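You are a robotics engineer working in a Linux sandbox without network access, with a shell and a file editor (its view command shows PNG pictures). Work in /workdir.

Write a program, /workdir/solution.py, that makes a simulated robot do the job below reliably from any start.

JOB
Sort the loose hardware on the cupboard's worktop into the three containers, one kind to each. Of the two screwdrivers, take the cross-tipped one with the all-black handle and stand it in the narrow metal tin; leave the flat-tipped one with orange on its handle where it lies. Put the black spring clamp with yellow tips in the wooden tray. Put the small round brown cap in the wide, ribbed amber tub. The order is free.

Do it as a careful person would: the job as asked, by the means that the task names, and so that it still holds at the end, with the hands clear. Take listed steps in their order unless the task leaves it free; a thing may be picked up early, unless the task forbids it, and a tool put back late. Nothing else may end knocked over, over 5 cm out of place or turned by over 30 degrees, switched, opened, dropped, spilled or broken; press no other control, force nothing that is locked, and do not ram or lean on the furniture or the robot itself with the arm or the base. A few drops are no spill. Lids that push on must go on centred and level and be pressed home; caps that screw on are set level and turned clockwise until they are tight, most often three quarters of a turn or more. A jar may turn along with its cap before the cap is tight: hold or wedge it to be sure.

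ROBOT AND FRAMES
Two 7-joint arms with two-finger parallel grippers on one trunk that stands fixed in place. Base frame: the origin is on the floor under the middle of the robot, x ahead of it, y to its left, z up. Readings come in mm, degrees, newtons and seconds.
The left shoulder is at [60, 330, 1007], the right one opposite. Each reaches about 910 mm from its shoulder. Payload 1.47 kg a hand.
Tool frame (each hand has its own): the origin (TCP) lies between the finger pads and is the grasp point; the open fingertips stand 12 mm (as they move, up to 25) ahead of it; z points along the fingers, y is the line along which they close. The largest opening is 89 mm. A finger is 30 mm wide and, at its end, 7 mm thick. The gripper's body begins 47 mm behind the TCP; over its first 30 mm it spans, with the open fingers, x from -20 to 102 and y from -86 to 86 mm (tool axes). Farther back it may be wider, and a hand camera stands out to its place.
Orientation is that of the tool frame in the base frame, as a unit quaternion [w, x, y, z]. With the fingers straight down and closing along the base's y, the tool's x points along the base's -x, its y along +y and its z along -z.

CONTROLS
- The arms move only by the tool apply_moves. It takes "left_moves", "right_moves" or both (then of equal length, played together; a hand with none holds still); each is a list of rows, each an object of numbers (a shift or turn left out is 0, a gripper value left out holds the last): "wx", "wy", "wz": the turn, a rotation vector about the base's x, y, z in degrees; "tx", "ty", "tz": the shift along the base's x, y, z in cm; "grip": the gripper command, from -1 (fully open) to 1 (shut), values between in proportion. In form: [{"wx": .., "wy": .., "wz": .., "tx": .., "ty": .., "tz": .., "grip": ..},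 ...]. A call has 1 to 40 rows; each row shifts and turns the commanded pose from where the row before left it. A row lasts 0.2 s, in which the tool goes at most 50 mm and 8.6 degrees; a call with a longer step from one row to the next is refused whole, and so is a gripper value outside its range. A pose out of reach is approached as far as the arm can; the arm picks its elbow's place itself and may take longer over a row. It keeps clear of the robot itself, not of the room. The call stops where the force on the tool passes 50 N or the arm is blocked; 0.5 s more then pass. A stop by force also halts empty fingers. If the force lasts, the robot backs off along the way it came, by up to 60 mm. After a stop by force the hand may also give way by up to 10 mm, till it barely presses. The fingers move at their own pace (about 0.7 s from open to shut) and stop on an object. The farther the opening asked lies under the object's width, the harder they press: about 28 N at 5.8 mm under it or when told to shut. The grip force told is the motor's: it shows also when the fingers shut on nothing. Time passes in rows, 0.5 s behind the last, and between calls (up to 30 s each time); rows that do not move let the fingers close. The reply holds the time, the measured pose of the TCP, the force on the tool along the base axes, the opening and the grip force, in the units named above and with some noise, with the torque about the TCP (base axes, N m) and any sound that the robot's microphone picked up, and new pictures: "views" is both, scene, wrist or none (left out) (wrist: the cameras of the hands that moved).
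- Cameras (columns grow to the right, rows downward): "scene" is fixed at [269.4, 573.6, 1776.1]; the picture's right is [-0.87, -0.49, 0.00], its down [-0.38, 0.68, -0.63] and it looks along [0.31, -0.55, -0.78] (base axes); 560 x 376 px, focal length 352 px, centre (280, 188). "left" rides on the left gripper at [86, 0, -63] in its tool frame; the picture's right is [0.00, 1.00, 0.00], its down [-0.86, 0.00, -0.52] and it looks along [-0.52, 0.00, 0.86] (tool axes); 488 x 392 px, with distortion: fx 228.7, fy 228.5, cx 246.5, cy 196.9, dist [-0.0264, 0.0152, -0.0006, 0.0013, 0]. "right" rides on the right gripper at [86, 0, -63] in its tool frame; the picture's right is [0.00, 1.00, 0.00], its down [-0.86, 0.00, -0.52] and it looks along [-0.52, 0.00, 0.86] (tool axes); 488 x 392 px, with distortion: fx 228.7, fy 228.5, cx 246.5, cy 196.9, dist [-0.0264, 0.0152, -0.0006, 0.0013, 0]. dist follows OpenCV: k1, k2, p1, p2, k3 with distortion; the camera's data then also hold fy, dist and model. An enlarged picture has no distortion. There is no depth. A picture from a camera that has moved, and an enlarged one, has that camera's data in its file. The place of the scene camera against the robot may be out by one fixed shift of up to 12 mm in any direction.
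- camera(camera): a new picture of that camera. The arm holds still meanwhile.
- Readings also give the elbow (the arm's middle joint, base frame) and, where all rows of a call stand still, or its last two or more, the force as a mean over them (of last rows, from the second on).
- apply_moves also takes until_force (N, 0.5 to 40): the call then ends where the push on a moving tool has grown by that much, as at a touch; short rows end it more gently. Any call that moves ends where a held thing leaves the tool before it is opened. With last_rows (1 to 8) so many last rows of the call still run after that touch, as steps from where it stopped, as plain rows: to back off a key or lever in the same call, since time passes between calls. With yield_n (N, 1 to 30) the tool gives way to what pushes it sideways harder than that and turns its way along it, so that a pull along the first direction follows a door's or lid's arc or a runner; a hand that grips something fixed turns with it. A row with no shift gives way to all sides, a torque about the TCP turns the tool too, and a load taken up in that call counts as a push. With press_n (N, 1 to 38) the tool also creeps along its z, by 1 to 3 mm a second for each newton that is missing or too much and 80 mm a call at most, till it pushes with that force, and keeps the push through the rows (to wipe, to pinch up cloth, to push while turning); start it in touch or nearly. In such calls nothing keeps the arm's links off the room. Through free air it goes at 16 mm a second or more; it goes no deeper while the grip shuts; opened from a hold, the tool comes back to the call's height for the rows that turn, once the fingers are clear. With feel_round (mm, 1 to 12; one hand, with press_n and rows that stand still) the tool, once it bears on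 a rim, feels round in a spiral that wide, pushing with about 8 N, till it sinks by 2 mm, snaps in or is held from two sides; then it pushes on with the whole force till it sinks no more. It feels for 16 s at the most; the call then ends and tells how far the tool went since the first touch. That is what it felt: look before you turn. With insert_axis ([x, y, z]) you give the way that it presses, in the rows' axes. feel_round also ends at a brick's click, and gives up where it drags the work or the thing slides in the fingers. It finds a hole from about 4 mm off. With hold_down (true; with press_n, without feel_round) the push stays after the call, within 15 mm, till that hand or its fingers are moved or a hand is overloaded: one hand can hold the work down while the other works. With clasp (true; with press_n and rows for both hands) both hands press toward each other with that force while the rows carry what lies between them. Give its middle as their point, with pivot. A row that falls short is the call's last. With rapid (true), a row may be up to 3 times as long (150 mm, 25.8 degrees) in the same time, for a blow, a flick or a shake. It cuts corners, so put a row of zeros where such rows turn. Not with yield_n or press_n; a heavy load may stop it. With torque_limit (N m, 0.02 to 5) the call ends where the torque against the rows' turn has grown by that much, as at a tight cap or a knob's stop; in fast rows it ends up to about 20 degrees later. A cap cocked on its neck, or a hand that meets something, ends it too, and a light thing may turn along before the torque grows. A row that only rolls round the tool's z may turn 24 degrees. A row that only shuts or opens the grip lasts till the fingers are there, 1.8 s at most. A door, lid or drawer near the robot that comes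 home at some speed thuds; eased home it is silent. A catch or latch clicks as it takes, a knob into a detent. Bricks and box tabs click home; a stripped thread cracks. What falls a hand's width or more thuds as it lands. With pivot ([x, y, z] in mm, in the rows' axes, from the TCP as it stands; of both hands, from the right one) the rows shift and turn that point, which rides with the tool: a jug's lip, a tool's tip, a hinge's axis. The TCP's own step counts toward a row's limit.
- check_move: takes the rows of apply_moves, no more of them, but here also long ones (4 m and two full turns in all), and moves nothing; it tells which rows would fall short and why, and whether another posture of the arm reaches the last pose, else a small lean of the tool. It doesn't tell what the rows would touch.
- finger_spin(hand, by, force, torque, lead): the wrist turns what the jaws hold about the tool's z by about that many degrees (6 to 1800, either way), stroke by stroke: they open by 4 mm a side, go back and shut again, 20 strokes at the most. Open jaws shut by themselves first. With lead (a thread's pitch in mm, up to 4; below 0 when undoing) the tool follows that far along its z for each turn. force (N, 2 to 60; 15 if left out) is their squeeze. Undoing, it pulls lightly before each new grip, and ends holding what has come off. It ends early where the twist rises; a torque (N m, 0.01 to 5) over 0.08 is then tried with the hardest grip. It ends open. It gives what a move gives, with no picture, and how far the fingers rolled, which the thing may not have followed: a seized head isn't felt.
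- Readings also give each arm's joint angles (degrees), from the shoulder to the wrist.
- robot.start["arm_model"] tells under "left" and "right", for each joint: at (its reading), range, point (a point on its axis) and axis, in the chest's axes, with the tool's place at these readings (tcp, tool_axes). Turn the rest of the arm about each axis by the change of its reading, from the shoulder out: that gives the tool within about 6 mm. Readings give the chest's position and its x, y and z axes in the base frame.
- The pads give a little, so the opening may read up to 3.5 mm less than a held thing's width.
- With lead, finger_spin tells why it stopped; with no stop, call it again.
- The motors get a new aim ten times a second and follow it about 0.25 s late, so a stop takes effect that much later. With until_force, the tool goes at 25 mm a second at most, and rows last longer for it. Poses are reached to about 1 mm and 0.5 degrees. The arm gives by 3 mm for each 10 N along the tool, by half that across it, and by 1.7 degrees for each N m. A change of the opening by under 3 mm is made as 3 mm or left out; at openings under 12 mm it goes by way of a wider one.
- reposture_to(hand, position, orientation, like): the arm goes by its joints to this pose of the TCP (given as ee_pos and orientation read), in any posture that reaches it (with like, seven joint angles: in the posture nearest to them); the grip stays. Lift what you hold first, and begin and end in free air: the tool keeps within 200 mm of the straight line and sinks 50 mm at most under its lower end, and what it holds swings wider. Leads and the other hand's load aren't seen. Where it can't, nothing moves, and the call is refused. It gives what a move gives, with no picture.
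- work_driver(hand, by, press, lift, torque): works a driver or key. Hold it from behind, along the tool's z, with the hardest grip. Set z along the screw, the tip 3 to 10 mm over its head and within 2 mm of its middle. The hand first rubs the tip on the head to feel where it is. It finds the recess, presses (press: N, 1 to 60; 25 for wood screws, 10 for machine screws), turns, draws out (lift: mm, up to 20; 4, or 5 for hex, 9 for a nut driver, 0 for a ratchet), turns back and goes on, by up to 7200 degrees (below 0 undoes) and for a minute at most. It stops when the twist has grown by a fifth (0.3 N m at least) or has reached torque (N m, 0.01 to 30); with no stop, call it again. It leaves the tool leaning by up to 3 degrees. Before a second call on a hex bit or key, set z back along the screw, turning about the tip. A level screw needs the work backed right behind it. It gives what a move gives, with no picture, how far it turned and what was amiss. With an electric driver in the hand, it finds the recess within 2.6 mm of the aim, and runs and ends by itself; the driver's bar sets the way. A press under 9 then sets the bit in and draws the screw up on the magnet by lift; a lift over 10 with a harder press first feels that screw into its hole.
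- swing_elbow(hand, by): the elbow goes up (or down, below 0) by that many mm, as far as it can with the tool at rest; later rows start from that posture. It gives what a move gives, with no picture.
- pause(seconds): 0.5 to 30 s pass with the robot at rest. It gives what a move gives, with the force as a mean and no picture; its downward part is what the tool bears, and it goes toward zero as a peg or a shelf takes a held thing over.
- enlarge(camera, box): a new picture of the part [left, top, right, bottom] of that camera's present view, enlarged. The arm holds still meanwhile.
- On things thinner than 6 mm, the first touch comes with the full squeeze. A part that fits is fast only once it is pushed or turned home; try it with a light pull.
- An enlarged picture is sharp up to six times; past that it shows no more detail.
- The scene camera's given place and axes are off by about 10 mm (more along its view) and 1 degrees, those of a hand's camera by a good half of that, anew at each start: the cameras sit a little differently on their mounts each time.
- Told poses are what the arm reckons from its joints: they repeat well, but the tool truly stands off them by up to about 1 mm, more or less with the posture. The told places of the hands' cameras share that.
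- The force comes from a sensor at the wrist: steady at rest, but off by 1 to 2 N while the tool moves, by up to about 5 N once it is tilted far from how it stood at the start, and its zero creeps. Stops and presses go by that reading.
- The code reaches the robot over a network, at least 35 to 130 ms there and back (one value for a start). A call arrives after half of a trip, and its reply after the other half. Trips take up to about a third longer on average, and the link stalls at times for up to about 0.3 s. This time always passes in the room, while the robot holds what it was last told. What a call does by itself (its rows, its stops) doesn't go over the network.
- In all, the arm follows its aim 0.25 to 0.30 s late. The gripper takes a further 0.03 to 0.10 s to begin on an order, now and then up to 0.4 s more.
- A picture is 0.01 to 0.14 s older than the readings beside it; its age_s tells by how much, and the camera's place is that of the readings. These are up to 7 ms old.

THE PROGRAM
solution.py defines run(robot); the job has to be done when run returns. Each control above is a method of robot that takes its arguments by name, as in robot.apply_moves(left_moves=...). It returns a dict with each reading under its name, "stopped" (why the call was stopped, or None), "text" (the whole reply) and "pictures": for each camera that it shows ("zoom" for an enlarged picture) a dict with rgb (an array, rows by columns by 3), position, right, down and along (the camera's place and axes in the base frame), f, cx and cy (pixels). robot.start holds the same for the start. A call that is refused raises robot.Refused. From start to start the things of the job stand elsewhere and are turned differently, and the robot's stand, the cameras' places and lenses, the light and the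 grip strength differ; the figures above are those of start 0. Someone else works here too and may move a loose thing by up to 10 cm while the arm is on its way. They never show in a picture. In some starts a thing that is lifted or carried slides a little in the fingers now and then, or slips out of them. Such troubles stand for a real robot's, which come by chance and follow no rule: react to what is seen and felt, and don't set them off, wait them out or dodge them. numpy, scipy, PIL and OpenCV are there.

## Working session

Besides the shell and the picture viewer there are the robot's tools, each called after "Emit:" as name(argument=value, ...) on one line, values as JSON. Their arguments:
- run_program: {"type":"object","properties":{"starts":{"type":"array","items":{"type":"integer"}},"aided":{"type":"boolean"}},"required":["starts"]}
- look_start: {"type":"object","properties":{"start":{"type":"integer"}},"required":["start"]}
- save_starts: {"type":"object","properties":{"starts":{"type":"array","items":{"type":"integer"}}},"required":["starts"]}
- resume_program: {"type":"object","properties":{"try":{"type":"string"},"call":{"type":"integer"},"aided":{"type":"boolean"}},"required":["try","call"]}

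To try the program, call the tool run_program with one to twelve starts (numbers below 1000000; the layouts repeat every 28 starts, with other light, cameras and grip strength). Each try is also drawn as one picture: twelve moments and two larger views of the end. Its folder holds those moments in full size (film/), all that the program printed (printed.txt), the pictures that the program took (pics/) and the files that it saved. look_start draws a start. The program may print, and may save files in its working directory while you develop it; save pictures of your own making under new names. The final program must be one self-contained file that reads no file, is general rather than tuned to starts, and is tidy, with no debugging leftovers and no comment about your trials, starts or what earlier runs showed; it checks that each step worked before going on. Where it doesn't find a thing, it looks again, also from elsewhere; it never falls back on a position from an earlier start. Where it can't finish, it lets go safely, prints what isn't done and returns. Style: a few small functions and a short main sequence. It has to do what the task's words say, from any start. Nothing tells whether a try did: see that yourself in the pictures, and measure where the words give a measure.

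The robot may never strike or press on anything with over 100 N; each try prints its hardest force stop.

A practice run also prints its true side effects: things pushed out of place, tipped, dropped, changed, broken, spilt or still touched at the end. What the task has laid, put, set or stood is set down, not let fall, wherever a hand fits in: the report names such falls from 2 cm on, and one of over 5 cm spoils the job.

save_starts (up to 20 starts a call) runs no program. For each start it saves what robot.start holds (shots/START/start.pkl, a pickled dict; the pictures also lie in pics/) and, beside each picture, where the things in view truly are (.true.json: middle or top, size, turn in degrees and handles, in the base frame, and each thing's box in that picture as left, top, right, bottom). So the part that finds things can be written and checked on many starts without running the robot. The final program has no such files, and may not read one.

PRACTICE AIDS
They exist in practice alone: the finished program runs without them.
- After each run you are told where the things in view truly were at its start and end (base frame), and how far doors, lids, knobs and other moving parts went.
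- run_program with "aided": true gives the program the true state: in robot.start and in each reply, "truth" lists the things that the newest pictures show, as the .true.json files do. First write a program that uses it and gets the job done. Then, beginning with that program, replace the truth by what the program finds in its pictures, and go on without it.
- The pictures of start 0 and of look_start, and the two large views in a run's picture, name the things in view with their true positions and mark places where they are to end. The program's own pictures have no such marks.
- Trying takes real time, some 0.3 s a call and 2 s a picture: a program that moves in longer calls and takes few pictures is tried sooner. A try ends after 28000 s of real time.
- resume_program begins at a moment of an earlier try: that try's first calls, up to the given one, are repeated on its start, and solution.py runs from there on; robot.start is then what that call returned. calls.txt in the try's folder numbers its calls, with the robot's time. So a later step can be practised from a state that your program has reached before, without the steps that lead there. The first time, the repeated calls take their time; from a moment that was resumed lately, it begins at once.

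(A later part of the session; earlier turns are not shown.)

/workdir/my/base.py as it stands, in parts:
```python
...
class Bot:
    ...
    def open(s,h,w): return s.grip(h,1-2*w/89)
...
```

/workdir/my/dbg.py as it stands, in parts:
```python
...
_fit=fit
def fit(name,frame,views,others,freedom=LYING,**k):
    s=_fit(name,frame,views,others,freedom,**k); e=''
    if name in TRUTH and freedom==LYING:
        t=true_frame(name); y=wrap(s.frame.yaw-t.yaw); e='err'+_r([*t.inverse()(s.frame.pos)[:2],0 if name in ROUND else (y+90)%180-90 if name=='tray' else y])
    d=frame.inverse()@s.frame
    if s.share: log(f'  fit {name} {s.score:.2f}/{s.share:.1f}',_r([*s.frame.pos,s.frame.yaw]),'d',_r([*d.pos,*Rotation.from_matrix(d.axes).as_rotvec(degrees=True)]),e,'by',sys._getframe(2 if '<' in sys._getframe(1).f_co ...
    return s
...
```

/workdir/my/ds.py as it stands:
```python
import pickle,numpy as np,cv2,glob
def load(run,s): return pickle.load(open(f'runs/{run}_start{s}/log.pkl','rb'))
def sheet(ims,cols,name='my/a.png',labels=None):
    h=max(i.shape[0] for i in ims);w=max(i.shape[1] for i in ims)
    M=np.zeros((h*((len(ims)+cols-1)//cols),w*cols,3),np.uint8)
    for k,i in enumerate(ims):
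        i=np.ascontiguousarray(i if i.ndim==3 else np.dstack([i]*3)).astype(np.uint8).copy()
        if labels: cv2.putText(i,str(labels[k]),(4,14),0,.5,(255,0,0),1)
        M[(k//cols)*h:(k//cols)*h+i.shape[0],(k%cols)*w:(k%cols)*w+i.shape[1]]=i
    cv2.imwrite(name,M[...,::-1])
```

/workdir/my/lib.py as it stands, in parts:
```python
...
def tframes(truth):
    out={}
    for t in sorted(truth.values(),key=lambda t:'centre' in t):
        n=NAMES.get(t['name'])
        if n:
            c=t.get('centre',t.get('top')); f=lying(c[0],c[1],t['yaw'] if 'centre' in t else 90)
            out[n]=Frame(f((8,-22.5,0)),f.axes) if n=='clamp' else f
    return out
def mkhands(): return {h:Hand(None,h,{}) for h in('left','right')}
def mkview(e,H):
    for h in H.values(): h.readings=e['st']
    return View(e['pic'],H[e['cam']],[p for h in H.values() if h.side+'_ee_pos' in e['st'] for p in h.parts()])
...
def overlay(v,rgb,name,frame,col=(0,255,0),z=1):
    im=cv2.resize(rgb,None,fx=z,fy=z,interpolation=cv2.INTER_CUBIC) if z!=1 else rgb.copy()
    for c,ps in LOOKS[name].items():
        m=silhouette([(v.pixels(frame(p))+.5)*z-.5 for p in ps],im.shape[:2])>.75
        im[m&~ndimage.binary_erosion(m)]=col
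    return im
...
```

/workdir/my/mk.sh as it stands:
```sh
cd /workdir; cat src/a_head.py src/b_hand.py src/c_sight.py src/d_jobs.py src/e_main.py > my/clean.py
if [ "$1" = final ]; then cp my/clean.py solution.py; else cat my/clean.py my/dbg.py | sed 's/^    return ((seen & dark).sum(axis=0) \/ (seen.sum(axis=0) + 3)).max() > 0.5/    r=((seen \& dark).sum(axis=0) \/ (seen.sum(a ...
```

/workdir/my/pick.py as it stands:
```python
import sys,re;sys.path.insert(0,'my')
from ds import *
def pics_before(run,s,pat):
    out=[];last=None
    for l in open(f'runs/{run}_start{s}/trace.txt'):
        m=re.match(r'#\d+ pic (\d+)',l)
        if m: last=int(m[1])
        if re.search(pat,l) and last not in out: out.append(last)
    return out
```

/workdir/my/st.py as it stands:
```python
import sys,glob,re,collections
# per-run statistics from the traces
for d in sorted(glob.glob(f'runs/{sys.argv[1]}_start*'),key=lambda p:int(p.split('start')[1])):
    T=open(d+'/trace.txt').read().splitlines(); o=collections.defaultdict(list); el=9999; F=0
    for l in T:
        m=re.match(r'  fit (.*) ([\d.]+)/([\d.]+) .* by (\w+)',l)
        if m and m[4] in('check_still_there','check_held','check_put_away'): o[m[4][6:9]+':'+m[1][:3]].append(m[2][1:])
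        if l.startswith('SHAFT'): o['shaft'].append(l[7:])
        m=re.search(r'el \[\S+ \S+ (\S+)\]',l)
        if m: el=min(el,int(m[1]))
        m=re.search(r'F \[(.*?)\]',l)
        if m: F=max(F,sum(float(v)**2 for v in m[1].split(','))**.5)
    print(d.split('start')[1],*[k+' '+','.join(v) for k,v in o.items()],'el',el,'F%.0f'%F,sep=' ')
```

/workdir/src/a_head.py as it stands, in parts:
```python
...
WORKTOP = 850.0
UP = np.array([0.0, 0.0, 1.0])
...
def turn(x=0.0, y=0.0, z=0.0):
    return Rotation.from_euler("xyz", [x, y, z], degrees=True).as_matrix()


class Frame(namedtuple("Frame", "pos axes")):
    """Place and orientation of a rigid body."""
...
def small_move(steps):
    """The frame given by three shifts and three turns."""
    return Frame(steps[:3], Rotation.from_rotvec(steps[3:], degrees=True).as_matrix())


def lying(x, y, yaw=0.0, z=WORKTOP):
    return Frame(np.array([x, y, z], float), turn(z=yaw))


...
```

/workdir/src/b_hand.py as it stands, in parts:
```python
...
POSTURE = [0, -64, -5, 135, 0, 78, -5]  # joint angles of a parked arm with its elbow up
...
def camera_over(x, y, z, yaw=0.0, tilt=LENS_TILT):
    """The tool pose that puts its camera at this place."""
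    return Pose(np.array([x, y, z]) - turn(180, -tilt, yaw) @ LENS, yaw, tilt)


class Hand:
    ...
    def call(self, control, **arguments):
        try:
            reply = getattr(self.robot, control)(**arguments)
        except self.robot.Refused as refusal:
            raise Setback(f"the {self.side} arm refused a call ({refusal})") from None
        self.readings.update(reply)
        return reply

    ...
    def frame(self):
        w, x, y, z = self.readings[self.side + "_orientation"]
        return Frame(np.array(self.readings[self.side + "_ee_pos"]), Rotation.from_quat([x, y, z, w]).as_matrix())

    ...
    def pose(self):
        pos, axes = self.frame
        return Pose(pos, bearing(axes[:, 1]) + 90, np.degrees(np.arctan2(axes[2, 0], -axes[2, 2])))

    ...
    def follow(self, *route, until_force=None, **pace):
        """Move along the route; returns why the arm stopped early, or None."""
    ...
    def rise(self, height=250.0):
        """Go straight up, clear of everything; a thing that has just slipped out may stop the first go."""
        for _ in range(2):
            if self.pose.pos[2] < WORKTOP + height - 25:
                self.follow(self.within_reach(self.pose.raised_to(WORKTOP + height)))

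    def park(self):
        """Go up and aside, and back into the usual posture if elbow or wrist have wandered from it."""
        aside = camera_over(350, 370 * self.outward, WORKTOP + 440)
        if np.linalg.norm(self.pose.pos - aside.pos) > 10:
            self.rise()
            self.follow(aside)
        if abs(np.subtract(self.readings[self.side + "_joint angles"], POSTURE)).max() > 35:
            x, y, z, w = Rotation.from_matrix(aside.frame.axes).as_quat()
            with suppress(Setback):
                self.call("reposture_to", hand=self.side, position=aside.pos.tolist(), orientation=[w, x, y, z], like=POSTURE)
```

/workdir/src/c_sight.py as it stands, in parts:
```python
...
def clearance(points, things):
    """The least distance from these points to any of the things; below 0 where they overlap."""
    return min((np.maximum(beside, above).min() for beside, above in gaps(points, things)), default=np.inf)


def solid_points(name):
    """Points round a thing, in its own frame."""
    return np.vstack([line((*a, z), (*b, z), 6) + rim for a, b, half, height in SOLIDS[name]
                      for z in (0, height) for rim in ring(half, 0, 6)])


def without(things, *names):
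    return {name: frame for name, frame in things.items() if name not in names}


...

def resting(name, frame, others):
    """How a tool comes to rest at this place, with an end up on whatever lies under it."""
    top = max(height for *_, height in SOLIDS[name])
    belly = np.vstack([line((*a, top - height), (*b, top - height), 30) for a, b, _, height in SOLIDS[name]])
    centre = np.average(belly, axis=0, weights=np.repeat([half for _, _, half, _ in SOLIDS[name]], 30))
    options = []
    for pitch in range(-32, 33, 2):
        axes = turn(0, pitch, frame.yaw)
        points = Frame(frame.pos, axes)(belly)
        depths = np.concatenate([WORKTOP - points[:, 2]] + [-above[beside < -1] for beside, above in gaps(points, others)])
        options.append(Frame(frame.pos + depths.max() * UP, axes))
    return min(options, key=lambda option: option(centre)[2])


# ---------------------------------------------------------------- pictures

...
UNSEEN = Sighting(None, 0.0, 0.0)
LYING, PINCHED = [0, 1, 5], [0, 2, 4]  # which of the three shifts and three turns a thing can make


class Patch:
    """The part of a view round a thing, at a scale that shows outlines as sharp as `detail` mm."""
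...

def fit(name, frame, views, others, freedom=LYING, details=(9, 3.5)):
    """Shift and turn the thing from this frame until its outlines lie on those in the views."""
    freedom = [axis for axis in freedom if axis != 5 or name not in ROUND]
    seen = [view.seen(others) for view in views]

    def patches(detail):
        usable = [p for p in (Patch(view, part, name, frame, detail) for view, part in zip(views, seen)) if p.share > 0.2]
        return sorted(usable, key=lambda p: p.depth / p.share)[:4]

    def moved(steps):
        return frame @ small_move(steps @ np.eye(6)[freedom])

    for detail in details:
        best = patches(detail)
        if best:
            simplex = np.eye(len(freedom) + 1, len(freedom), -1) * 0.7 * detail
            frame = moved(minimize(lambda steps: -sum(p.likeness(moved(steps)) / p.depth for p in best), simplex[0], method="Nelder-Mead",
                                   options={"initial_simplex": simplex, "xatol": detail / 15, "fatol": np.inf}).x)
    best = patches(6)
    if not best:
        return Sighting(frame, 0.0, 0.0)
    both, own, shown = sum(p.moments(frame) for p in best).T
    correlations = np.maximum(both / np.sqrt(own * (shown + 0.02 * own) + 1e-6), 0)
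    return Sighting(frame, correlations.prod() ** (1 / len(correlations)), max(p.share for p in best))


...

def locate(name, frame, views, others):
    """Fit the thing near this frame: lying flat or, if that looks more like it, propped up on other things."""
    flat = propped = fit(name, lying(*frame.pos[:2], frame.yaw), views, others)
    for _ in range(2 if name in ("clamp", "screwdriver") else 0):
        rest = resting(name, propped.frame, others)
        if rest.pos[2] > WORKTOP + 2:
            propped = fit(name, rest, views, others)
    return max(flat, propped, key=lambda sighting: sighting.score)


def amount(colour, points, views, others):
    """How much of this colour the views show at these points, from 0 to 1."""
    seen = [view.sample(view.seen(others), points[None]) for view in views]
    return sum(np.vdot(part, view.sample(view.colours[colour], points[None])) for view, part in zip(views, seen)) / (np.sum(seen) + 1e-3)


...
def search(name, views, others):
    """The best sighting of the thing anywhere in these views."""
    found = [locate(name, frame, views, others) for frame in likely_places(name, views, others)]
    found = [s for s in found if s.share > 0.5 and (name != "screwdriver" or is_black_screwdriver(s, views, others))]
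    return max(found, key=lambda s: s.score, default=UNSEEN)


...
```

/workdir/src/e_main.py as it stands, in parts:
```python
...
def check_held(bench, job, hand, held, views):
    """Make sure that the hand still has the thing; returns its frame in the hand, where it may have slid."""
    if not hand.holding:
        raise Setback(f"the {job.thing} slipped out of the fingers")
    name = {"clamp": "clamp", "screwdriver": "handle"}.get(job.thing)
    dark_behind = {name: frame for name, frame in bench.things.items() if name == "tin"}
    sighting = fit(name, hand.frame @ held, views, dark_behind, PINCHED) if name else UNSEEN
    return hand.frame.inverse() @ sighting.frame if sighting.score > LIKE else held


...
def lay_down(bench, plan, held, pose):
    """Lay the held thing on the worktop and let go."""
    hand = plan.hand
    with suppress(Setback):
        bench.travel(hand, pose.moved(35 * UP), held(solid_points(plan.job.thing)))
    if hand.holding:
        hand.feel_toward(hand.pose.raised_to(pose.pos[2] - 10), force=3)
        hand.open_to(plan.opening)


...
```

Emit:
run_program(starts=[18,8,17,22,10,4,23,24,25,26,27], aided=true)

```text
start 18: the program ran to its end; ended at 248 s after 171 calls; force stops 0; side effects: none; picture: runs/013_start18/film.png
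truly, at the start (base frame, mm): cross screwdriver middle [467.0, -149.0, 865.0], turned 95.0 degrees; swab tin top [590.0, -142.0, 853.0], turned 90.0 degrees; spring clamp middle [575.0, 233.0, 863.0], turned -167.0 degrees; wooden tray top [610.0, 38.0, 858.0], turned 88.0 degrees; lid middle [470.0, -292.0, 858.0], turned 90.0 degrees; wooden tray middle [610.0, 38.0, 875.0], turned 90.0 degrees; swab tin middle [590.0, -142.0, 900.0], turned 90.0 degrees; amber glue tub middle [630.0, -302.0, 907.0], turned 90.0 degrees
truly, at the end (base frame, mm): cross screwdriver middle [584.0, -143.0, 955.0], turned -156.0 degrees; swab tin top [589.0, -142.0, 853.0], turned 90.0 degrees; spring clamp middle [590.0, 40.0, 871.0], turned 91.0 degrees; wooden tray top [610.0, 38.0, 858.0], turned 88.0 degrees; lid middle [653.0, -300.0, 870.0], turned 48.0 degrees; wax tub top [631.0, -302.0, 862.0], turned 90.0 degrees; teaspoon middle [500.0, -550.0, 857.0], turned 170.0 degrees; amber glue tub middle [631.0, -302.0, 907.0], turned 90.0 degrees
truly, parts that move: right glue cupboard door turns from 0 (shut) to 108 (open) degrees: 0 at the start, 0 to 0 on the way, 0 at the end
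sb: the fingers met something on their way to the cl
sb: the right arm refused a call (it found no way th

start 8: the program ran to its end; ended at 232 s after 149 calls; force stops 0; side effects: none; picture: runs/013_start8/film.png
truly, at the start (base frame, mm): cross screwdriver middle [517.0, 77.0, 865.0], turned 79.0 degrees; swab tin top [640.0, 42.0, 853.0], turned 90.0 degrees; spring clamp middle [463.0, 283.0, 864.0], turned -89.0 degrees; wooden tray top [660.0, 222.0, 858.0], turned 88.0 degrees; lid middle [520.0, -108.0, 858.0], turned 90.0 degrees; wax tub top [787.0, -156.0, 862.0], turned -128.0 degrees; swab tin middle [640.0, 42.0, 900.0], turned 90.0 degrees
truly, at the end (base frame, mm): cross screwdriver middle [633.0, 44.0, 955.0], turned 150.0 degrees; swab tin top [640.0, 42.0, 853.0], turned 90.0 degrees; spring clamp middle [672.0, 223.0, 871.0], turned -89.0 degrees; wooden tray top [660.0, 222.0, 858.0], turned 88.0 degrees; lid middle [816.0, -148.0, 870.0], turned 89.0 degrees; wax tub top [788.0, -156.0, 862.0], turned -129.0 degrees; teaspoon middle [550.0, -550.0, 857.0], turned 170.0 degrees
truly, parts that move: left glue cupboard door turns from 0 (shut) to 108 (open) degrees: 0 at the start, 0 to 0 on the way, 0 at the end; right glue cupboard door turns from 0 (shut) to 108 (open) degrees: 0 at the start, 0 to 0 on the way, 0 at the end
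sb: the left arm refused a call (it found no way the

start 17: the program ran to its end; ended at 242 s after 145 calls; force stops 0; side effects: none; picture: runs/013_start17/film.png
truly, at the start (base frame, mm): cross screwdriver middle [479.0, -4.0, 865.0], turned 77.0 degrees; swab tin top [640.0, -41.0, 853.0], turned 90.0 degrees; spring clamp middle [459.0, 199.0, 864.0], turned -78.0 degrees; wooden tray top [660.0, 139.0, 858.0], turned 88.0 degrees; lid middle [520.0, -191.0, 858.0], turned 90.0 degrees; wax tub top [740.0, -242.0, 862.0], turned -111.0 degrees; swab tin middle [640.0, -41.0, 900.0], turned 90.0 degrees
truly, at the end (base frame, mm): cross screwdriver middle [631.0, -36.0, 955.0], turned 149.0 degrees; swab tin top [640.0, -41.0, 853.0], turned 90.0 degrees; spring clamp middle [670.0, 142.0, 871.0], turned -89.0 degrees; wooden tray top [660.0, 139.0, 858.0], turned 88.0 degrees; lid middle [765.0, -236.0, 870.0], turned 98.0 degrees; wax tub top [741.0, -242.0, 862.0], turned -111.0 degrees; teaspoon middle [550.0, -500.0, 857.0], turned 170.0 degrees
truly, parts that move: left glue cupboard door turns from 0 (shut) to 108 (open) degrees: 0 at the start, 0 to 0 on the way, 0 at the end; right glue cupboard door turns from 0 (shut) to 108 (open) degrees: 0 at the start, 0 to 0 on the way, 0 at the end

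start 22: the program ran to its end; ended at 260 s after 167 calls; force stops 0; side effects: none; picture: runs/013_start22/film.png
truly, at the start (base frame, mm): cross screwdriver middle [508.0, -95.0, 865.0], turned -102.0 degrees; swab tin top [690.0, -93.0, 853.0], turned 90.0 degrees; spring clamp middle [530.0, 171.0, 863.0], turned -39.0 degrees; wooden tray top [710.0, 87.0, 858.0], turned 88.0 degrees; lid middle [570.0, -243.0, 858.0], turned 90.0 degrees
truly, at the end (base frame, mm): cross screwdriver middle [683.0, -94.0, 955.0], turned -158.0 degrees; swab tin top [690.0, -93.0, 853.0], turned 90.0 degrees; spring clamp middle [721.0, 96.0, 871.0], turned -78.0 degrees; wooden tray top [710.0, 87.0, 858.0], turned 88.0 degrees; lid middle [770.0, -295.0, 870.0], turned 93.0 degrees
truly, parts that move: left glue cupboard door turns from 0 (shut) to 108 (open) degrees: 0 at the start, 0 to 0 on the way, 0 at the end; right glue cupboard door turns from 0 (shut) to 108 (open) degrees: 0 at the start, 0 to 0 on the way, 0 at the end
sb: the fingers met something on their way to the sc

start 10: the program ran to its end; ended at 270 s after 165 calls; force stops 0; side effects: none; picture: runs/013_start10/film.png
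truly, at the start (base frame, mm): cross screwdriver middle [547.0, -251.0, 865.0], turned 82.0 degrees; swab tin top [750.0, -100.0, 853.0], turned 90.0 degrees; spring clamp middle [678.0, 299.0, 863.0], turned 9.0 degrees; wooden tray top [770.0, 80.0, 858.0], turned 88.0 degrees; lid middle [630.0, -250.0, 858.0], turned 90.0 degrees; wax tub top [766.0, -264.0, 862.0], turned -7.0 degrees
truly, at the end (base frame, mm): cross screwdriver middle [745.0, -102.0, 955.0], turned -160.0 degrees; swab tin top [749.0, -100.0, 853.0], turned 90.0 degrees; spring clamp middle [738.0, 80.0, 871.0], turned 104.0 degrees; wooden tray top [770.0, 80.0, 858.0], turned 88.0 degrees; lid middle [804.0, -260.0, 870.0], turned 95.0 degrees; wax tub top [766.0, -264.0, 862.0], turned -7.0 degrees
truly, parts that move: right glue cupboard door turns from 0 (shut) to 108 (open) degrees: 0 at the start, 0 to 0 on the way, 0 at the end
sb: the clamp is no longer where it lay

start 4: the program ran to its end; ended at 319 s after 224 calls; force stops 0; side effects: none; picture: runs/013_start4/film.png
truly, at the start (base frame, mm): cross screwdriver middle [460.0, -107.0, 865.0], turned 90.0 degrees; swab tin top [590.0, -127.0, 853.0], turned 90.0 degrees; spring clamp middle [461.0, 138.0, 863.0], turned 78.0 degrees; wooden tray top [610.0, 53.0, 858.0], turned 88.0 degrees; lid middle [470.0, -277.0, 858.0], turned 90.0 degrees; wooden tray middle [610.0, 53.0, 875.0], turned 90.0 degrees; swab tin middle [590.0, -127.0, 900.0], turned 90.0 degrees
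truly, at the end (base frame, mm): cross screwdriver middle [587.0, -127.0, 955.0], turned -152.0 degrees; swab tin top [589.0, -127.0, 853.0], turned 90.0 degrees; spring clamp middle [585.0, 51.0, 871.0], turned 92.0 degrees; wooden tray top [610.0, 53.0, 858.0], turned 88.0 degrees; lid middle [809.0, -279.0, 870.0], turned 81.0 degrees; teaspoon middle [500.0, -550.0, 857.0], turned 170.0 degrees
truly, parts that move: left glue cupboard door turns from 0 (shut) to 108 (open) degrees: 0 at the start, 0 to 0 on the way, 0 at the end; right glue cupboard door turns from 0 (shut) to 108 (open) degrees: 0 at the start, 0 to 0 on the way, 0 at the end
sb: the right hand did not arrive (stopped in row 8 ..slip
sb: the fingers met something on their way to the sc

start 23: the program ran to its end; ended at 227 s after 145 calls; force stops 0; side effects: none; picture: runs/013_start23/film.png
truly, at the start (base frame, mm): cross screwdriver middle [451.0, -98.0, 865.0], turned 109.0 degrees; swab tin top [590.0, -140.0, 853.0], turned 90.0 degrees; spring clamp middle [448.0, 143.0, 863.0], turned -124.0 degrees; wooden tray top [610.0, 40.0, 858.0], turned 88.0 degrees; lid middle [470.0, -290.0, 858.0], turned 90.0 degrees; wax tub top [656.0, -313.0, 862.0], turned 98.0 degrees; swab tin middle [590.0, -140.0, 900.0], turned 90.0 degrees; amber glue tub middle [656.0, -313.0, 907.0], turned 98.0 degrees; wooden tray middle [610.0, 40.0, 875.0], turned 90.0 degrees; teaspoon middle [500.0, -550.0, 857.0], turned 170.0 degrees
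truly, at the end (base frame, mm): cross screwdriver middle [585.0, -140.0, 955.0], turned -158.0 degrees; swab tin top [590.0, -140.0, 853.0], turned 90.0 degrees; spring clamp middle [630.0, 40.0, 871.0], turned -90.0 degrees; wooden tray top [610.0, 40.0, 858.0], turned 88.0 degrees; lid middle [680.0, -312.0, 870.0], turned 92.0 degrees; wax tub top [659.0, -313.0, 862.0], turned 98.0 degrees; teaspoon middle [500.0, -550.0, 857.0], turned 170.0 degrees
truly, parts that move: left glue cupboard door turns from 0 (shut) to 108 (open) degrees: 0 at the start, 0 to 0 on the way, 0 at the end; right glue cupboard door turns from 0 (shut) to 108 (open) degrees: 0 at the start, 0 to 0 on the way, 0 at the end

start 24: the program ran to its end; ended at 230 s after 149 calls; force stops 0; side effects: none; picture: runs/013_start24/film.png
truly, at the start (base frame, mm): cross screwdriver middle [460.0, -84.0, 865.0], turned 90.0 degrees; swab tin top [590.0, -104.0, 853.0], turned 90.0 degrees; spring clamp middle [437.0, 227.0, 863.0], turned -49.0 degrees; wooden tray top [610.0, 76.0, 858.0], turned 88.0 degrees; lid middle [470.0, -254.0, 858.0], turned 90.0 degrees; swab tin middle [590.0, -104.0, 900.0], turned 90.0 degrees; amber glue tub middle [630.0, -264.0, 907.0], turned 90.0 degrees; wooden tray middle [610.0, 76.0, 875.0], turned 90.0 degrees
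truly, at the end (base frame, mm): cross screwdriver middle [584.0, -106.0, 955.0], turned -156.0 degrees; swab tin top [590.0, -104.0, 853.0], turned 90.0 degrees; spring clamp middle [635.0, 78.0, 871.0], turned -90.0 degrees; wooden tray top [610.0, 76.0, 858.0], turned 88.0 degrees; lid middle [654.0, -262.0, 870.0], turned 52.0 degrees; wax tub top [631.0, -264.0, 862.0], turned 90.0 degrees; teaspoon middle [500.0, -500.0, 857.0], turned 170.0 degrees
truly, parts that move: left glue cupboard door turns from 0 (shut) to 108 (open) degrees: 0 at the start, 0 to 0 on the way, 0 at the end; right glue cupboard door turns from 0 (shut) to 108 (open) degrees: 0 at the start, 0 to 0 on the way, 0 at the end

start 25: the program ran to its end; ended at 232 s after 149 calls; force stops 0; side effects: none; picture: runs/013_start25/film.png
truly, at the start (base frame, mm): cross screwdriver middle [431.0, -64.0, 865.0], turned 58.0 degrees; swab tin top [590.0, -93.0, 853.0], turned 90.0 degrees; spring clamp middle [434.0, 162.0, 863.0], turned -175.0 degrees; wooden tray top [610.0, 87.0, 858.0], turned 88.0 degrees; lid middle [470.0, -243.0, 858.0], turned 90.0 degrees; wax tub top [630.0, -253.0, 862.0], turned 90.0 degrees; swab tin middle [590.0, -93.0, 900.0], turned 90.0 degrees; amber glue tub middle [630.0, -253.0, 907.0], turned 90.0 degrees; wooden tray middle [610.0, 87.0, 875.0], turned 90.0 degrees
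truly, at the end (base frame, mm): cross screwdriver middle [584.0, -95.0, 955.0], turned -153.0 degrees; swab tin top [590.0, -93.0, 853.0], turned 90.0 degrees; spring clamp middle [580.0, 91.0, 871.0], turned 91.0 degrees; wooden tray top [610.0, 87.0, 858.0], turned 88.0 degrees; lid middle [655.0, -250.0, 870.0], turned 53.0 degrees; wax tub top [631.0, -253.0, 862.0], turned 90.0 degrees; teaspoon middle [500.0, -500.0, 857.0], turned 170.0 degrees
truly, parts that move: left glue cupboard door turns from 0 (shut) to 108 (open) degrees: 0 at the start, 0 to 0 on the way, 0 at the end; right glue cupboard door turns from 0 (shut) to 108 (open) degrees: 0 at the start, 0 to 0 on the way, 0 at the end

start 26: the program ran to its end; ended at 234 s after 143 calls; force stops 0; side effects: none; picture: runs/013_start26/film.png
truly, at the start (base frame, mm): cross screwdriver middle [457.0, -167.0, 865.0], turned 81.0 degrees; swab tin top [640.0, -151.0, 853.0], turned 90.0 degrees; spring clamp middle [524.0, 230.0, 863.0], turned -78.0 degrees; wooden tray top [660.0, 29.0, 858.0], turned 88.0 degrees; lid middle [520.0, -301.0, 858.0], turned 90.0 degrees; wax tub top [809.0, -335.0, 862.0], turned -70.0 degrees; swab tin middle [640.0, -151.0, 900.0], turned 90.0 degrees; wooden tray middle [660.0, 29.0, 875.0], turned 90.0 degrees
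truly, at the end (base frame, mm): cross screwdriver middle [637.0, -151.0, 955.0], turned -163.0 degrees; swab tin top [639.0, -151.0, 853.0], turned 90.0 degrees; spring clamp middle [680.0, 29.0, 871.0], turned -90.0 degrees; wooden tray top [660.0, 29.0, 858.0], turned 88.0 degrees; lid middle [849.0, -333.0, 870.0], turned 89.0 degrees; wax tub top [811.0, -335.0, 862.0], turned -70.0 degrees
truly, parts that move: left glue cupboard door turns from 0 (shut) to 108 (open) degrees: 0 at the start, 0 to 0 on the way, 0 at the end; right glue cupboard door turns from 0 (shut) to 108 (open) degrees: 0 at the start, 0 to 0 on the way, 0 at the end

start 27: the program ran to its end; ended at 790 s after 529 calls; force stops 0; side effects: none; picture: runs/013_start27/film.png
truly, at the start (base frame, mm): cross screwdriver middle [530.0, -65.0, 865.0], turned -87.0 degrees; swab tin top [640.0, -88.0, 853.0], turned 90.0 degrees; spring clamp middle [459.0, 253.0, 863.0], turned 76.0 degrees; wooden tray top [660.0, 92.0, 858.0], turned 88.0 degrees; lid middle [520.0, -238.0, 858.0], turned 90.0 degrees; wax tub top [812.0, -251.0, 862.0], turned 151.0 degrees; swab tin middle [640.0, -88.0, 900.0], turned 90.0 degrees; wooden tray middle [660.0, 92.0, 875.0], turned 90.0 degrees
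truly, at the end (base frame, mm): cross screwdriver middle [638.0, -90.0, 955.0], turned -156.0 degrees; swab tin top [639.0, -88.0, 853.0], turned 90.0 degrees; spring clamp middle [527.0, 148.0, 863.0], turned 112.0 degrees; wooden tray top [660.0, 92.0, 858.0], turned 88.0 degrees; lid middle [847.0, -247.0, 870.0], turned 96.0 degrees; wax tub top [813.0, -251.0, 862.0], turned 151.0 degrees; teaspoon middle [550.0, -550.0, 857.0], turned 170.0 degrees
truly, parts that move: left glue cupboard door turns from 0 (shut) to 108 (open) degrees: 0 at the start, 0 to 0 on the way, 0 at the end; right glue cupboard door turns from 0 (shut) to 108 (open) degrees: 0 at the start, 0 to 0 on the way, 0 at the end
sb: the clamp is no longer where it lay
sb: the left hand did not arrive (stopped in row 5 (..slip
sb: the left hand did not arrive (stopped in row 2 (..slip
sb: the clamp or the tray was not found
sb: the clamp or the tray was not found
sb: the clamp or the tray was not found
sb: the clamp or the tray was not found
sb: the clamp or the tray was not found
sb: the clamp or the tray was not found
sb: the clamp or the tray was not found
sb: the clamp or the tray was not found
sb: the clamp or the tray was not found
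Not done: the clamp is not in the tray (the clamp or the tray was not found).
```

```bash
cd /workdir && python my/st.py 013 | cut -c1-200 | head -10; for s in 18 8; do grep -B3 -A4 "refused" runs/013_start$s/trace.txt | grep -v "fit\|pic" | cut -c1-260; done; sed -n '1,/was not found/p' runs/013_start27/trace.txt | grep -E "fit clamp|PLAN|left the|g=1" | tail -14 | sed 's/ j \[.*\] el \[[^]]*\]//'| cut -c1-130; python - <<'E'
exec(open('my/pick.py').read())
i=pics_before('013',27,'was not found')[0]; L=load('013',27); print(L[i]['truth']['clamp'])
sheet([L[k]['pic']['rgb'] for k in (i-8,i-7,i-6)],3)
E
```

```text
4 sti:cla .83,.72 hel:cla .67,.63 put:cla .80 sti:cap .86,.91,.90,.93 put:cap .16,.16,.12,.89 sti:scr .77,.74,.45 hel:han .77,.75 shaft .84 el 1135 F2
8 sti:cla .82,.82 hel:cla .76,.70 put:cla .79 sti:cap .88,.91 put:cap .90 sti:scr .77,.60 hel:han .76,.79 shaft .82 el 1125 F3
10 sti:cla .88,.07,.88,.84 hel:cla .80,.71 put:cla .80 sti:cap .85,.80 put:cap .89 sti:scr .76,.51 hel:han .83 shaft .83 el 1078 F1
17 sti:cla .82,.80 hel:cla .76,.71 put:cla .78 sti:cap .89,.90 put:cap .90 sti:scr .79,.42 hel:han .75 shaft .83 el 1125 F2
18 sti:cla .87,.87,.72 hel:cla .70,.67 put:cla .78 sti:cap .86,.82 put:cap .90 sti:scr .75,.56 hel:han .68,.73 shaft .83 el 1118 F4
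22 sti:cla .74,.71 hel:cla .58,.61 put:cla .78 sti:cap .84,.91 put:cap .91 sti:scr .79,.81,.65 hel:han .66 shaft .82 el 1135 F3
23 sti:cla .88,.83 hel:cla .76,.67 put:cla .78 sti:cap .85,.87 put:cap .89 sti:scr .77,.60 hel:han .82 shaft .83 el 1137 F3
24 sti:cla .84,.78 hel:cla .74,.75 put:cla .76 sti:cap .85,.80 put:cap .88 sti:scr .75,.52 hel:han .79,.75 shaft .81 el 1123 F3
25 sti:cla .85,.68 hel:cla .65,.68,.68 put:cla .79 sti:cap .85,.85 put:cap .90 sti:scr .72,.59 hel:han .71 shaft .82 el 1147 F2
26 sti:cla .87,.84 hel:cla .78,.76 put:cla .79 sti:cap .90,.87 put:cap .89 sti:scr .77,.53 hel:han .82 shaft .83 el 1132 F3
SHAFT 0.83
#170 t=248.2 r n=7   [308 -371 1191] j [56 -45 -21 112 147 -84 -147] el [-20 -484 1249] w 88.8 0.0 F [0.3, -1.1, -0.5] 
SETBACK the right arm refused a call (it found no way there; nothing moved)
SHAFT 0.82
#148 t=232.0 l n=9   [308 371 1191] j [112 39 -164 113 -145 -85 130] el [19 191 1267] w 88.8 0.2 F [-0.3, -0.3, 0.2] 
SETBACK the left arm refused a call (it found no way there; nothing moved)
  fit clamp 0.03/1.0 [644 79 858 -61] d [2 1 0 0 0 3] err[-116 -60 -173] by check_put_away
  fit clamp 0.10/1.0 [637 147 858 -31] d [-1 3 0 0 0 1] err[-50 -79 -143] by check_put_away
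  fit clamp 0.48/0.9 [537 164 850 120] d [-1 0 0 0 0 0] err[3 7 8] by locate
  fit clamp 0.28/0.9 [541 166 883 127] d [0 -4 0 0 0 6] err[3 3 15] by locate
  fit clamp 0.27/0.9 [542 166 885 126] d [-1 -1 0 0 0 0] err[3 1 14] by locate
  fit clamp 0.37/1.0 [510 130 850 -59] d [3 2 0 0 0 5] err[-18 45 -171] by locate
  fit clamp 0.41/0.9 [538 164 850 121] d [0 -1 0 0 0 1] err[2 6 9] by locate
  fit clamp 0.22/0.9 [547 167 884 135] d [-2 -9 0 0 0 12] err[2 -3 23] by locate
  fit clamp 0.20/0.9 [549 167 891 135] d [-2 -2 0 0 0 0] err[1 -5 23] by locate
  fit clamp 0.41/0.9 [538 163 850 121] d [1 -2 0 0 0 1] err[2 6 9] by locate
  fit clamp 0.22/0.9 [547 167 884 135] d [-1 -9 0 0 0 12] err[3 -3 23] by locate
  fit clamp 0.20/0.9 [545 163 890 124] d [-2 4 0 0 0 -9] err[-1 1 12] by locate
  fit clamp 0.31/1.0 [507 128 850 -61] d [3 -1 0 0 0 3] err[-19 48 -173] by locate
  fit clamp 0.00/1.0 [400 124 850 -83] d [-10 0 0 0 0 -3] err[17 149 165] by locate
{'name': 'spring clamp', 'centre': [527.0, 148.0, 863.0], 'size': [152.0, 43.0, 23.0], 'yaw': 112.0, 'tilt': 54, 'foot_top_z': [829.0, 896.0], 'handles': [[552.0, 121.0, 885.0]]}
```

View /workdir/my/a.png

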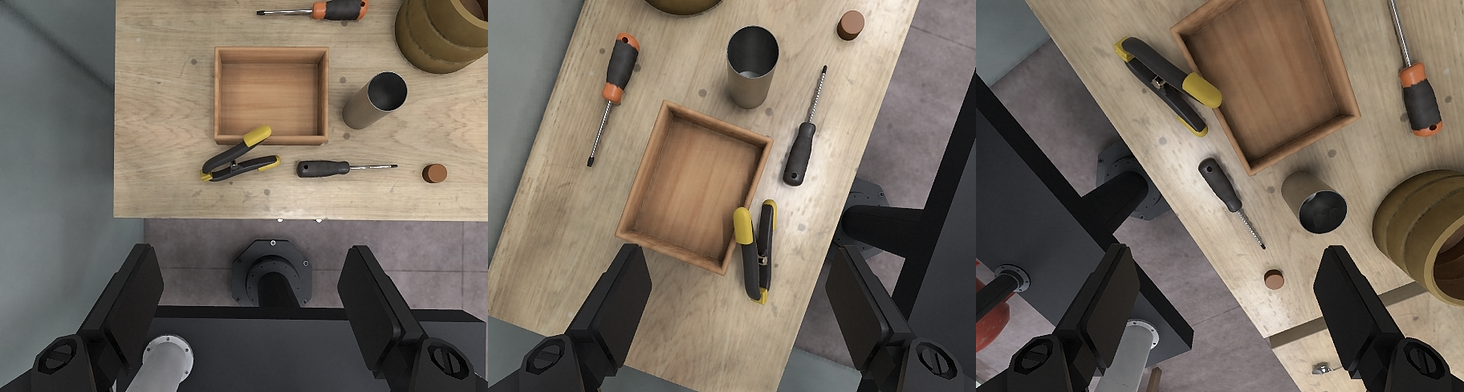

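```bash
cd /workdir && cp -r src my/src_013 && python - <<'E'
def sub(path, old, new, count=1):
    s=open(path).read(); assert old in s,(path,old[:60]); open(path,'w').write(s.replace(old,new,count))
def cut(path,start,end,new=''):
    s=open(path).read(); i=s.index(start); j=s.index(end,i) if end else len(s); open(path,'w').write(s[:i]+new+s[j:])
A,B,C,D,M='src/a_head.py','src/b_hand.py','src/c_sight.py','src/d_jobs.py','src/e_main.py'
cut(B,"    def park(self):",None,'''    def park(self):
        """Go up and aside, by the joints where possible, so that elbow and wrist come back to their usual posture."""
        aside = camera_over(350, 370 * self.outward, WORKTOP + 440)
        if np.linalg.norm(self.pose.pos - aside.pos) > 10:
            self.rise(310)
            x, y, z, w = Rotation.from_matrix(aside.frame.axes).as_quat()
            try:
                self.call("reposture_to", hand=self.side, position=aside.pos.tolist(), orientation=[w, x, y, z], like=POSTURE)
            except Setback:
                self.follow(aside)
''')
cut(C,"def resting(","# ---------------------------------------------------------------- pictures",'''def tipped(name, frame, roll, pitch):
    """The thing at this place, tipped so and touching the worktop."""
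    axes = turn(roll, pitch, frame.yaw)
    return Frame(np.array([*frame.pos[:2], WORKTOP - (solid_points(name) @ axes[2]).min()]), axes)


''')
sub(C,"LYING, PINCHED = [0, 1, 5], [0, 2, 4]  # which of the three shifts and three turns a thing can make\n",
'''LYING, PINCHED = [0, 1, 5], [0, 2, 4]  # which of the three shifts and three turns a thing can make
PROPPED = {"clamp": [0, 1, 2, 3, 4, 5], "screwdriver": [0, 1, 2, 4, 5]}
TIPPINGS = {"clamp": [(45, 0), (-45, 0), (0, 20), (0, -20)], "screwdriver": [(0, 15), (0, -15)]}  # first guesses of roll and pitch
''')
sub(C,'''def fit(name, frame, views, others, freedom=LYING, details=(9, 3.5)):
    """Shift and turn the thing from this frame until its outlines lie on those in the views."""
''','''def fit(name, frame, views, others, freedom=LYING, axes=None):
    """Shift and turn the thing, along these axes or level ones, until its outlines lie on those in the views."""
    axes = turn(z=frame.yaw) if axes is None else axes
''')
sub(C,'''        return frame @ small_move(steps @ np.eye(6)[freedom])

    for detail in details:''','''        return Frame(frame.pos, axes) @ small_move(steps @ np.eye(6)[freedom]) @ Frame(np.zeros(3), axes.T @ frame.axes)

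    for detail in (9, 3.5):''')
cut(C,"def locate(","def amount(",'''def locate(name, frame, views, others):
    """Fit the thing near this frame: lying flat or, if that looks clearly more like it, propped up on a neighbour."""
    flat = fit(name, lying(*frame.pos[:2], frame.yaw), views, others)
    if name not in PROPPED or not 0.15 < flat.score < 0.72 or clearance(flat.frame(solid_points(name)), others) > 10:
        return flat
    guesses = [frame] + [tipped(name, flat.frame, *angles) for angles in TIPPINGS[name]]
    propped = max((fit(name, guess, views, others, PROPPED[name]) for guess in guesses), key=lambda sighting: sighting.score)
    return propped if propped.score > flat.score + 0.08 else flat


''')
sub(M,"dark_behind, PINCHED)","dark_behind, PINCHED, hand.frame.axes)")
sub(M,"""held(solid_points(plan.job.thing)))
""","""held(solid_points(plan.job.thing)), exactly=False)
""")
sub('my/dbg.py',"def fit(name,frame,views,others,freedom=LYING,**k):\n    s=_fit(name,frame,views,others,freedom,**k)","def fit(name,frame,views,others,freedom=LYING,*k):\n    s=_fit(name,frame,views,others,freedom,*k)")
E
cat > my/t14.py <<'E'
exec(open('my/lib.py').read()); exec(open('my/pick.py').read())
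def case(run,s,name,a,b,close=None):
    L=load(run,s); H=mkhands()
    for e in L[:b]:
        if 'cal' in e: H[e['cam']].mount_error=e['cal']
    for e in L[:8]: mkview(e,H)
    V=[mkview(e,H) for e in L[a:b]]; T=tframes(L[b-1]['truth']); t=L[b-1]['truth'][name]
    o=without(T,name,'cap')
    if name=='screwdriver': o['clamp']=o['clamp']._replace(pos=o['clamp'].pos+8*UP)
    show=lambda r:f"{r.score:.2f} {r.frame((-4,0,15.5) if name!='clamp' else (0,0,0))} {Rotation.from_matrix(r.frame.axes).as_euler('xyz',degrees=True)}" if r.frame else None
    t0=time.time(); r=search(name,V,o); print(run,s,t['centre'],t['yaw'],t['tilt'],'->',show(r),'%.1fs'%(time.time()-t0))
    if close:
        W=[mkview(L[i],H) for i in close]
        for f in (r.frame,lying(*r.frame.pos[:2],r.frame.yaw)): print('    close',show(locate(name,f,W,o)))
    return [overlay(v,e['pic']['rgb'],name,r.frame) for v,e in list(zip(V,L[a:b]))[1:4]]
case('009',19,'screwdriver',30,38,(44,46)); case('011',18,'screwdriver',30,38,(38,39))
i=pics_before('013',27,'was not found')[0]; j=pics_before('013',27,'was not found')[1]; print(i,j)
ims=case('013',27,'clamp',i-9,i-1,(i-1,i)); case('013',27,'clamp',j-7,j+1)
sheet(ims,3)
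E
python my/t14.py
```

```text
009 19 [471.0, 134.0, 887.0] 47.0 20 -> 0.74 [470.8 132.6 882.7] [  0.2 -15.3  47.8] 2.5s
    close 0.87 [467.9 141.3 865.5] [ 0.   0.  52.9]
    close 0.87 [467.9 141.3 865.5] [ 0.   0.  52.9]
011 18 [515.0, -124.0, 890.0] 62.0 21 -> 0.76 [ 515.  -120.   882.1] [  1.  -13.7  63.5] 4.5s
    close 0.81 [ 514.5 -122.1  882.6] [  1.  -15.3  62.8]
    close 0.82 [ 513.3 -123.6  883.2] [  0.1 -17.1  63.2]
44 56
013 27 [527.0, 148.0, 863.0] 112.0 54 -> 0.61 [543.5 164.9 867.6] [-51.7   8.4 112.9] 2.5s
    close 0.60 [544.2 163.7 869.8] [-51.2   8.8 112.9]
    close 0.60 [544.  163.6 869.4] [-51.4   8.1 112.8]
013 27 [527.0, 148.0, 863.0] 112.0 54 -> 0.60 [544.1 163.8 871.3] [-50.4   8.3 112.9] 3.3s
```

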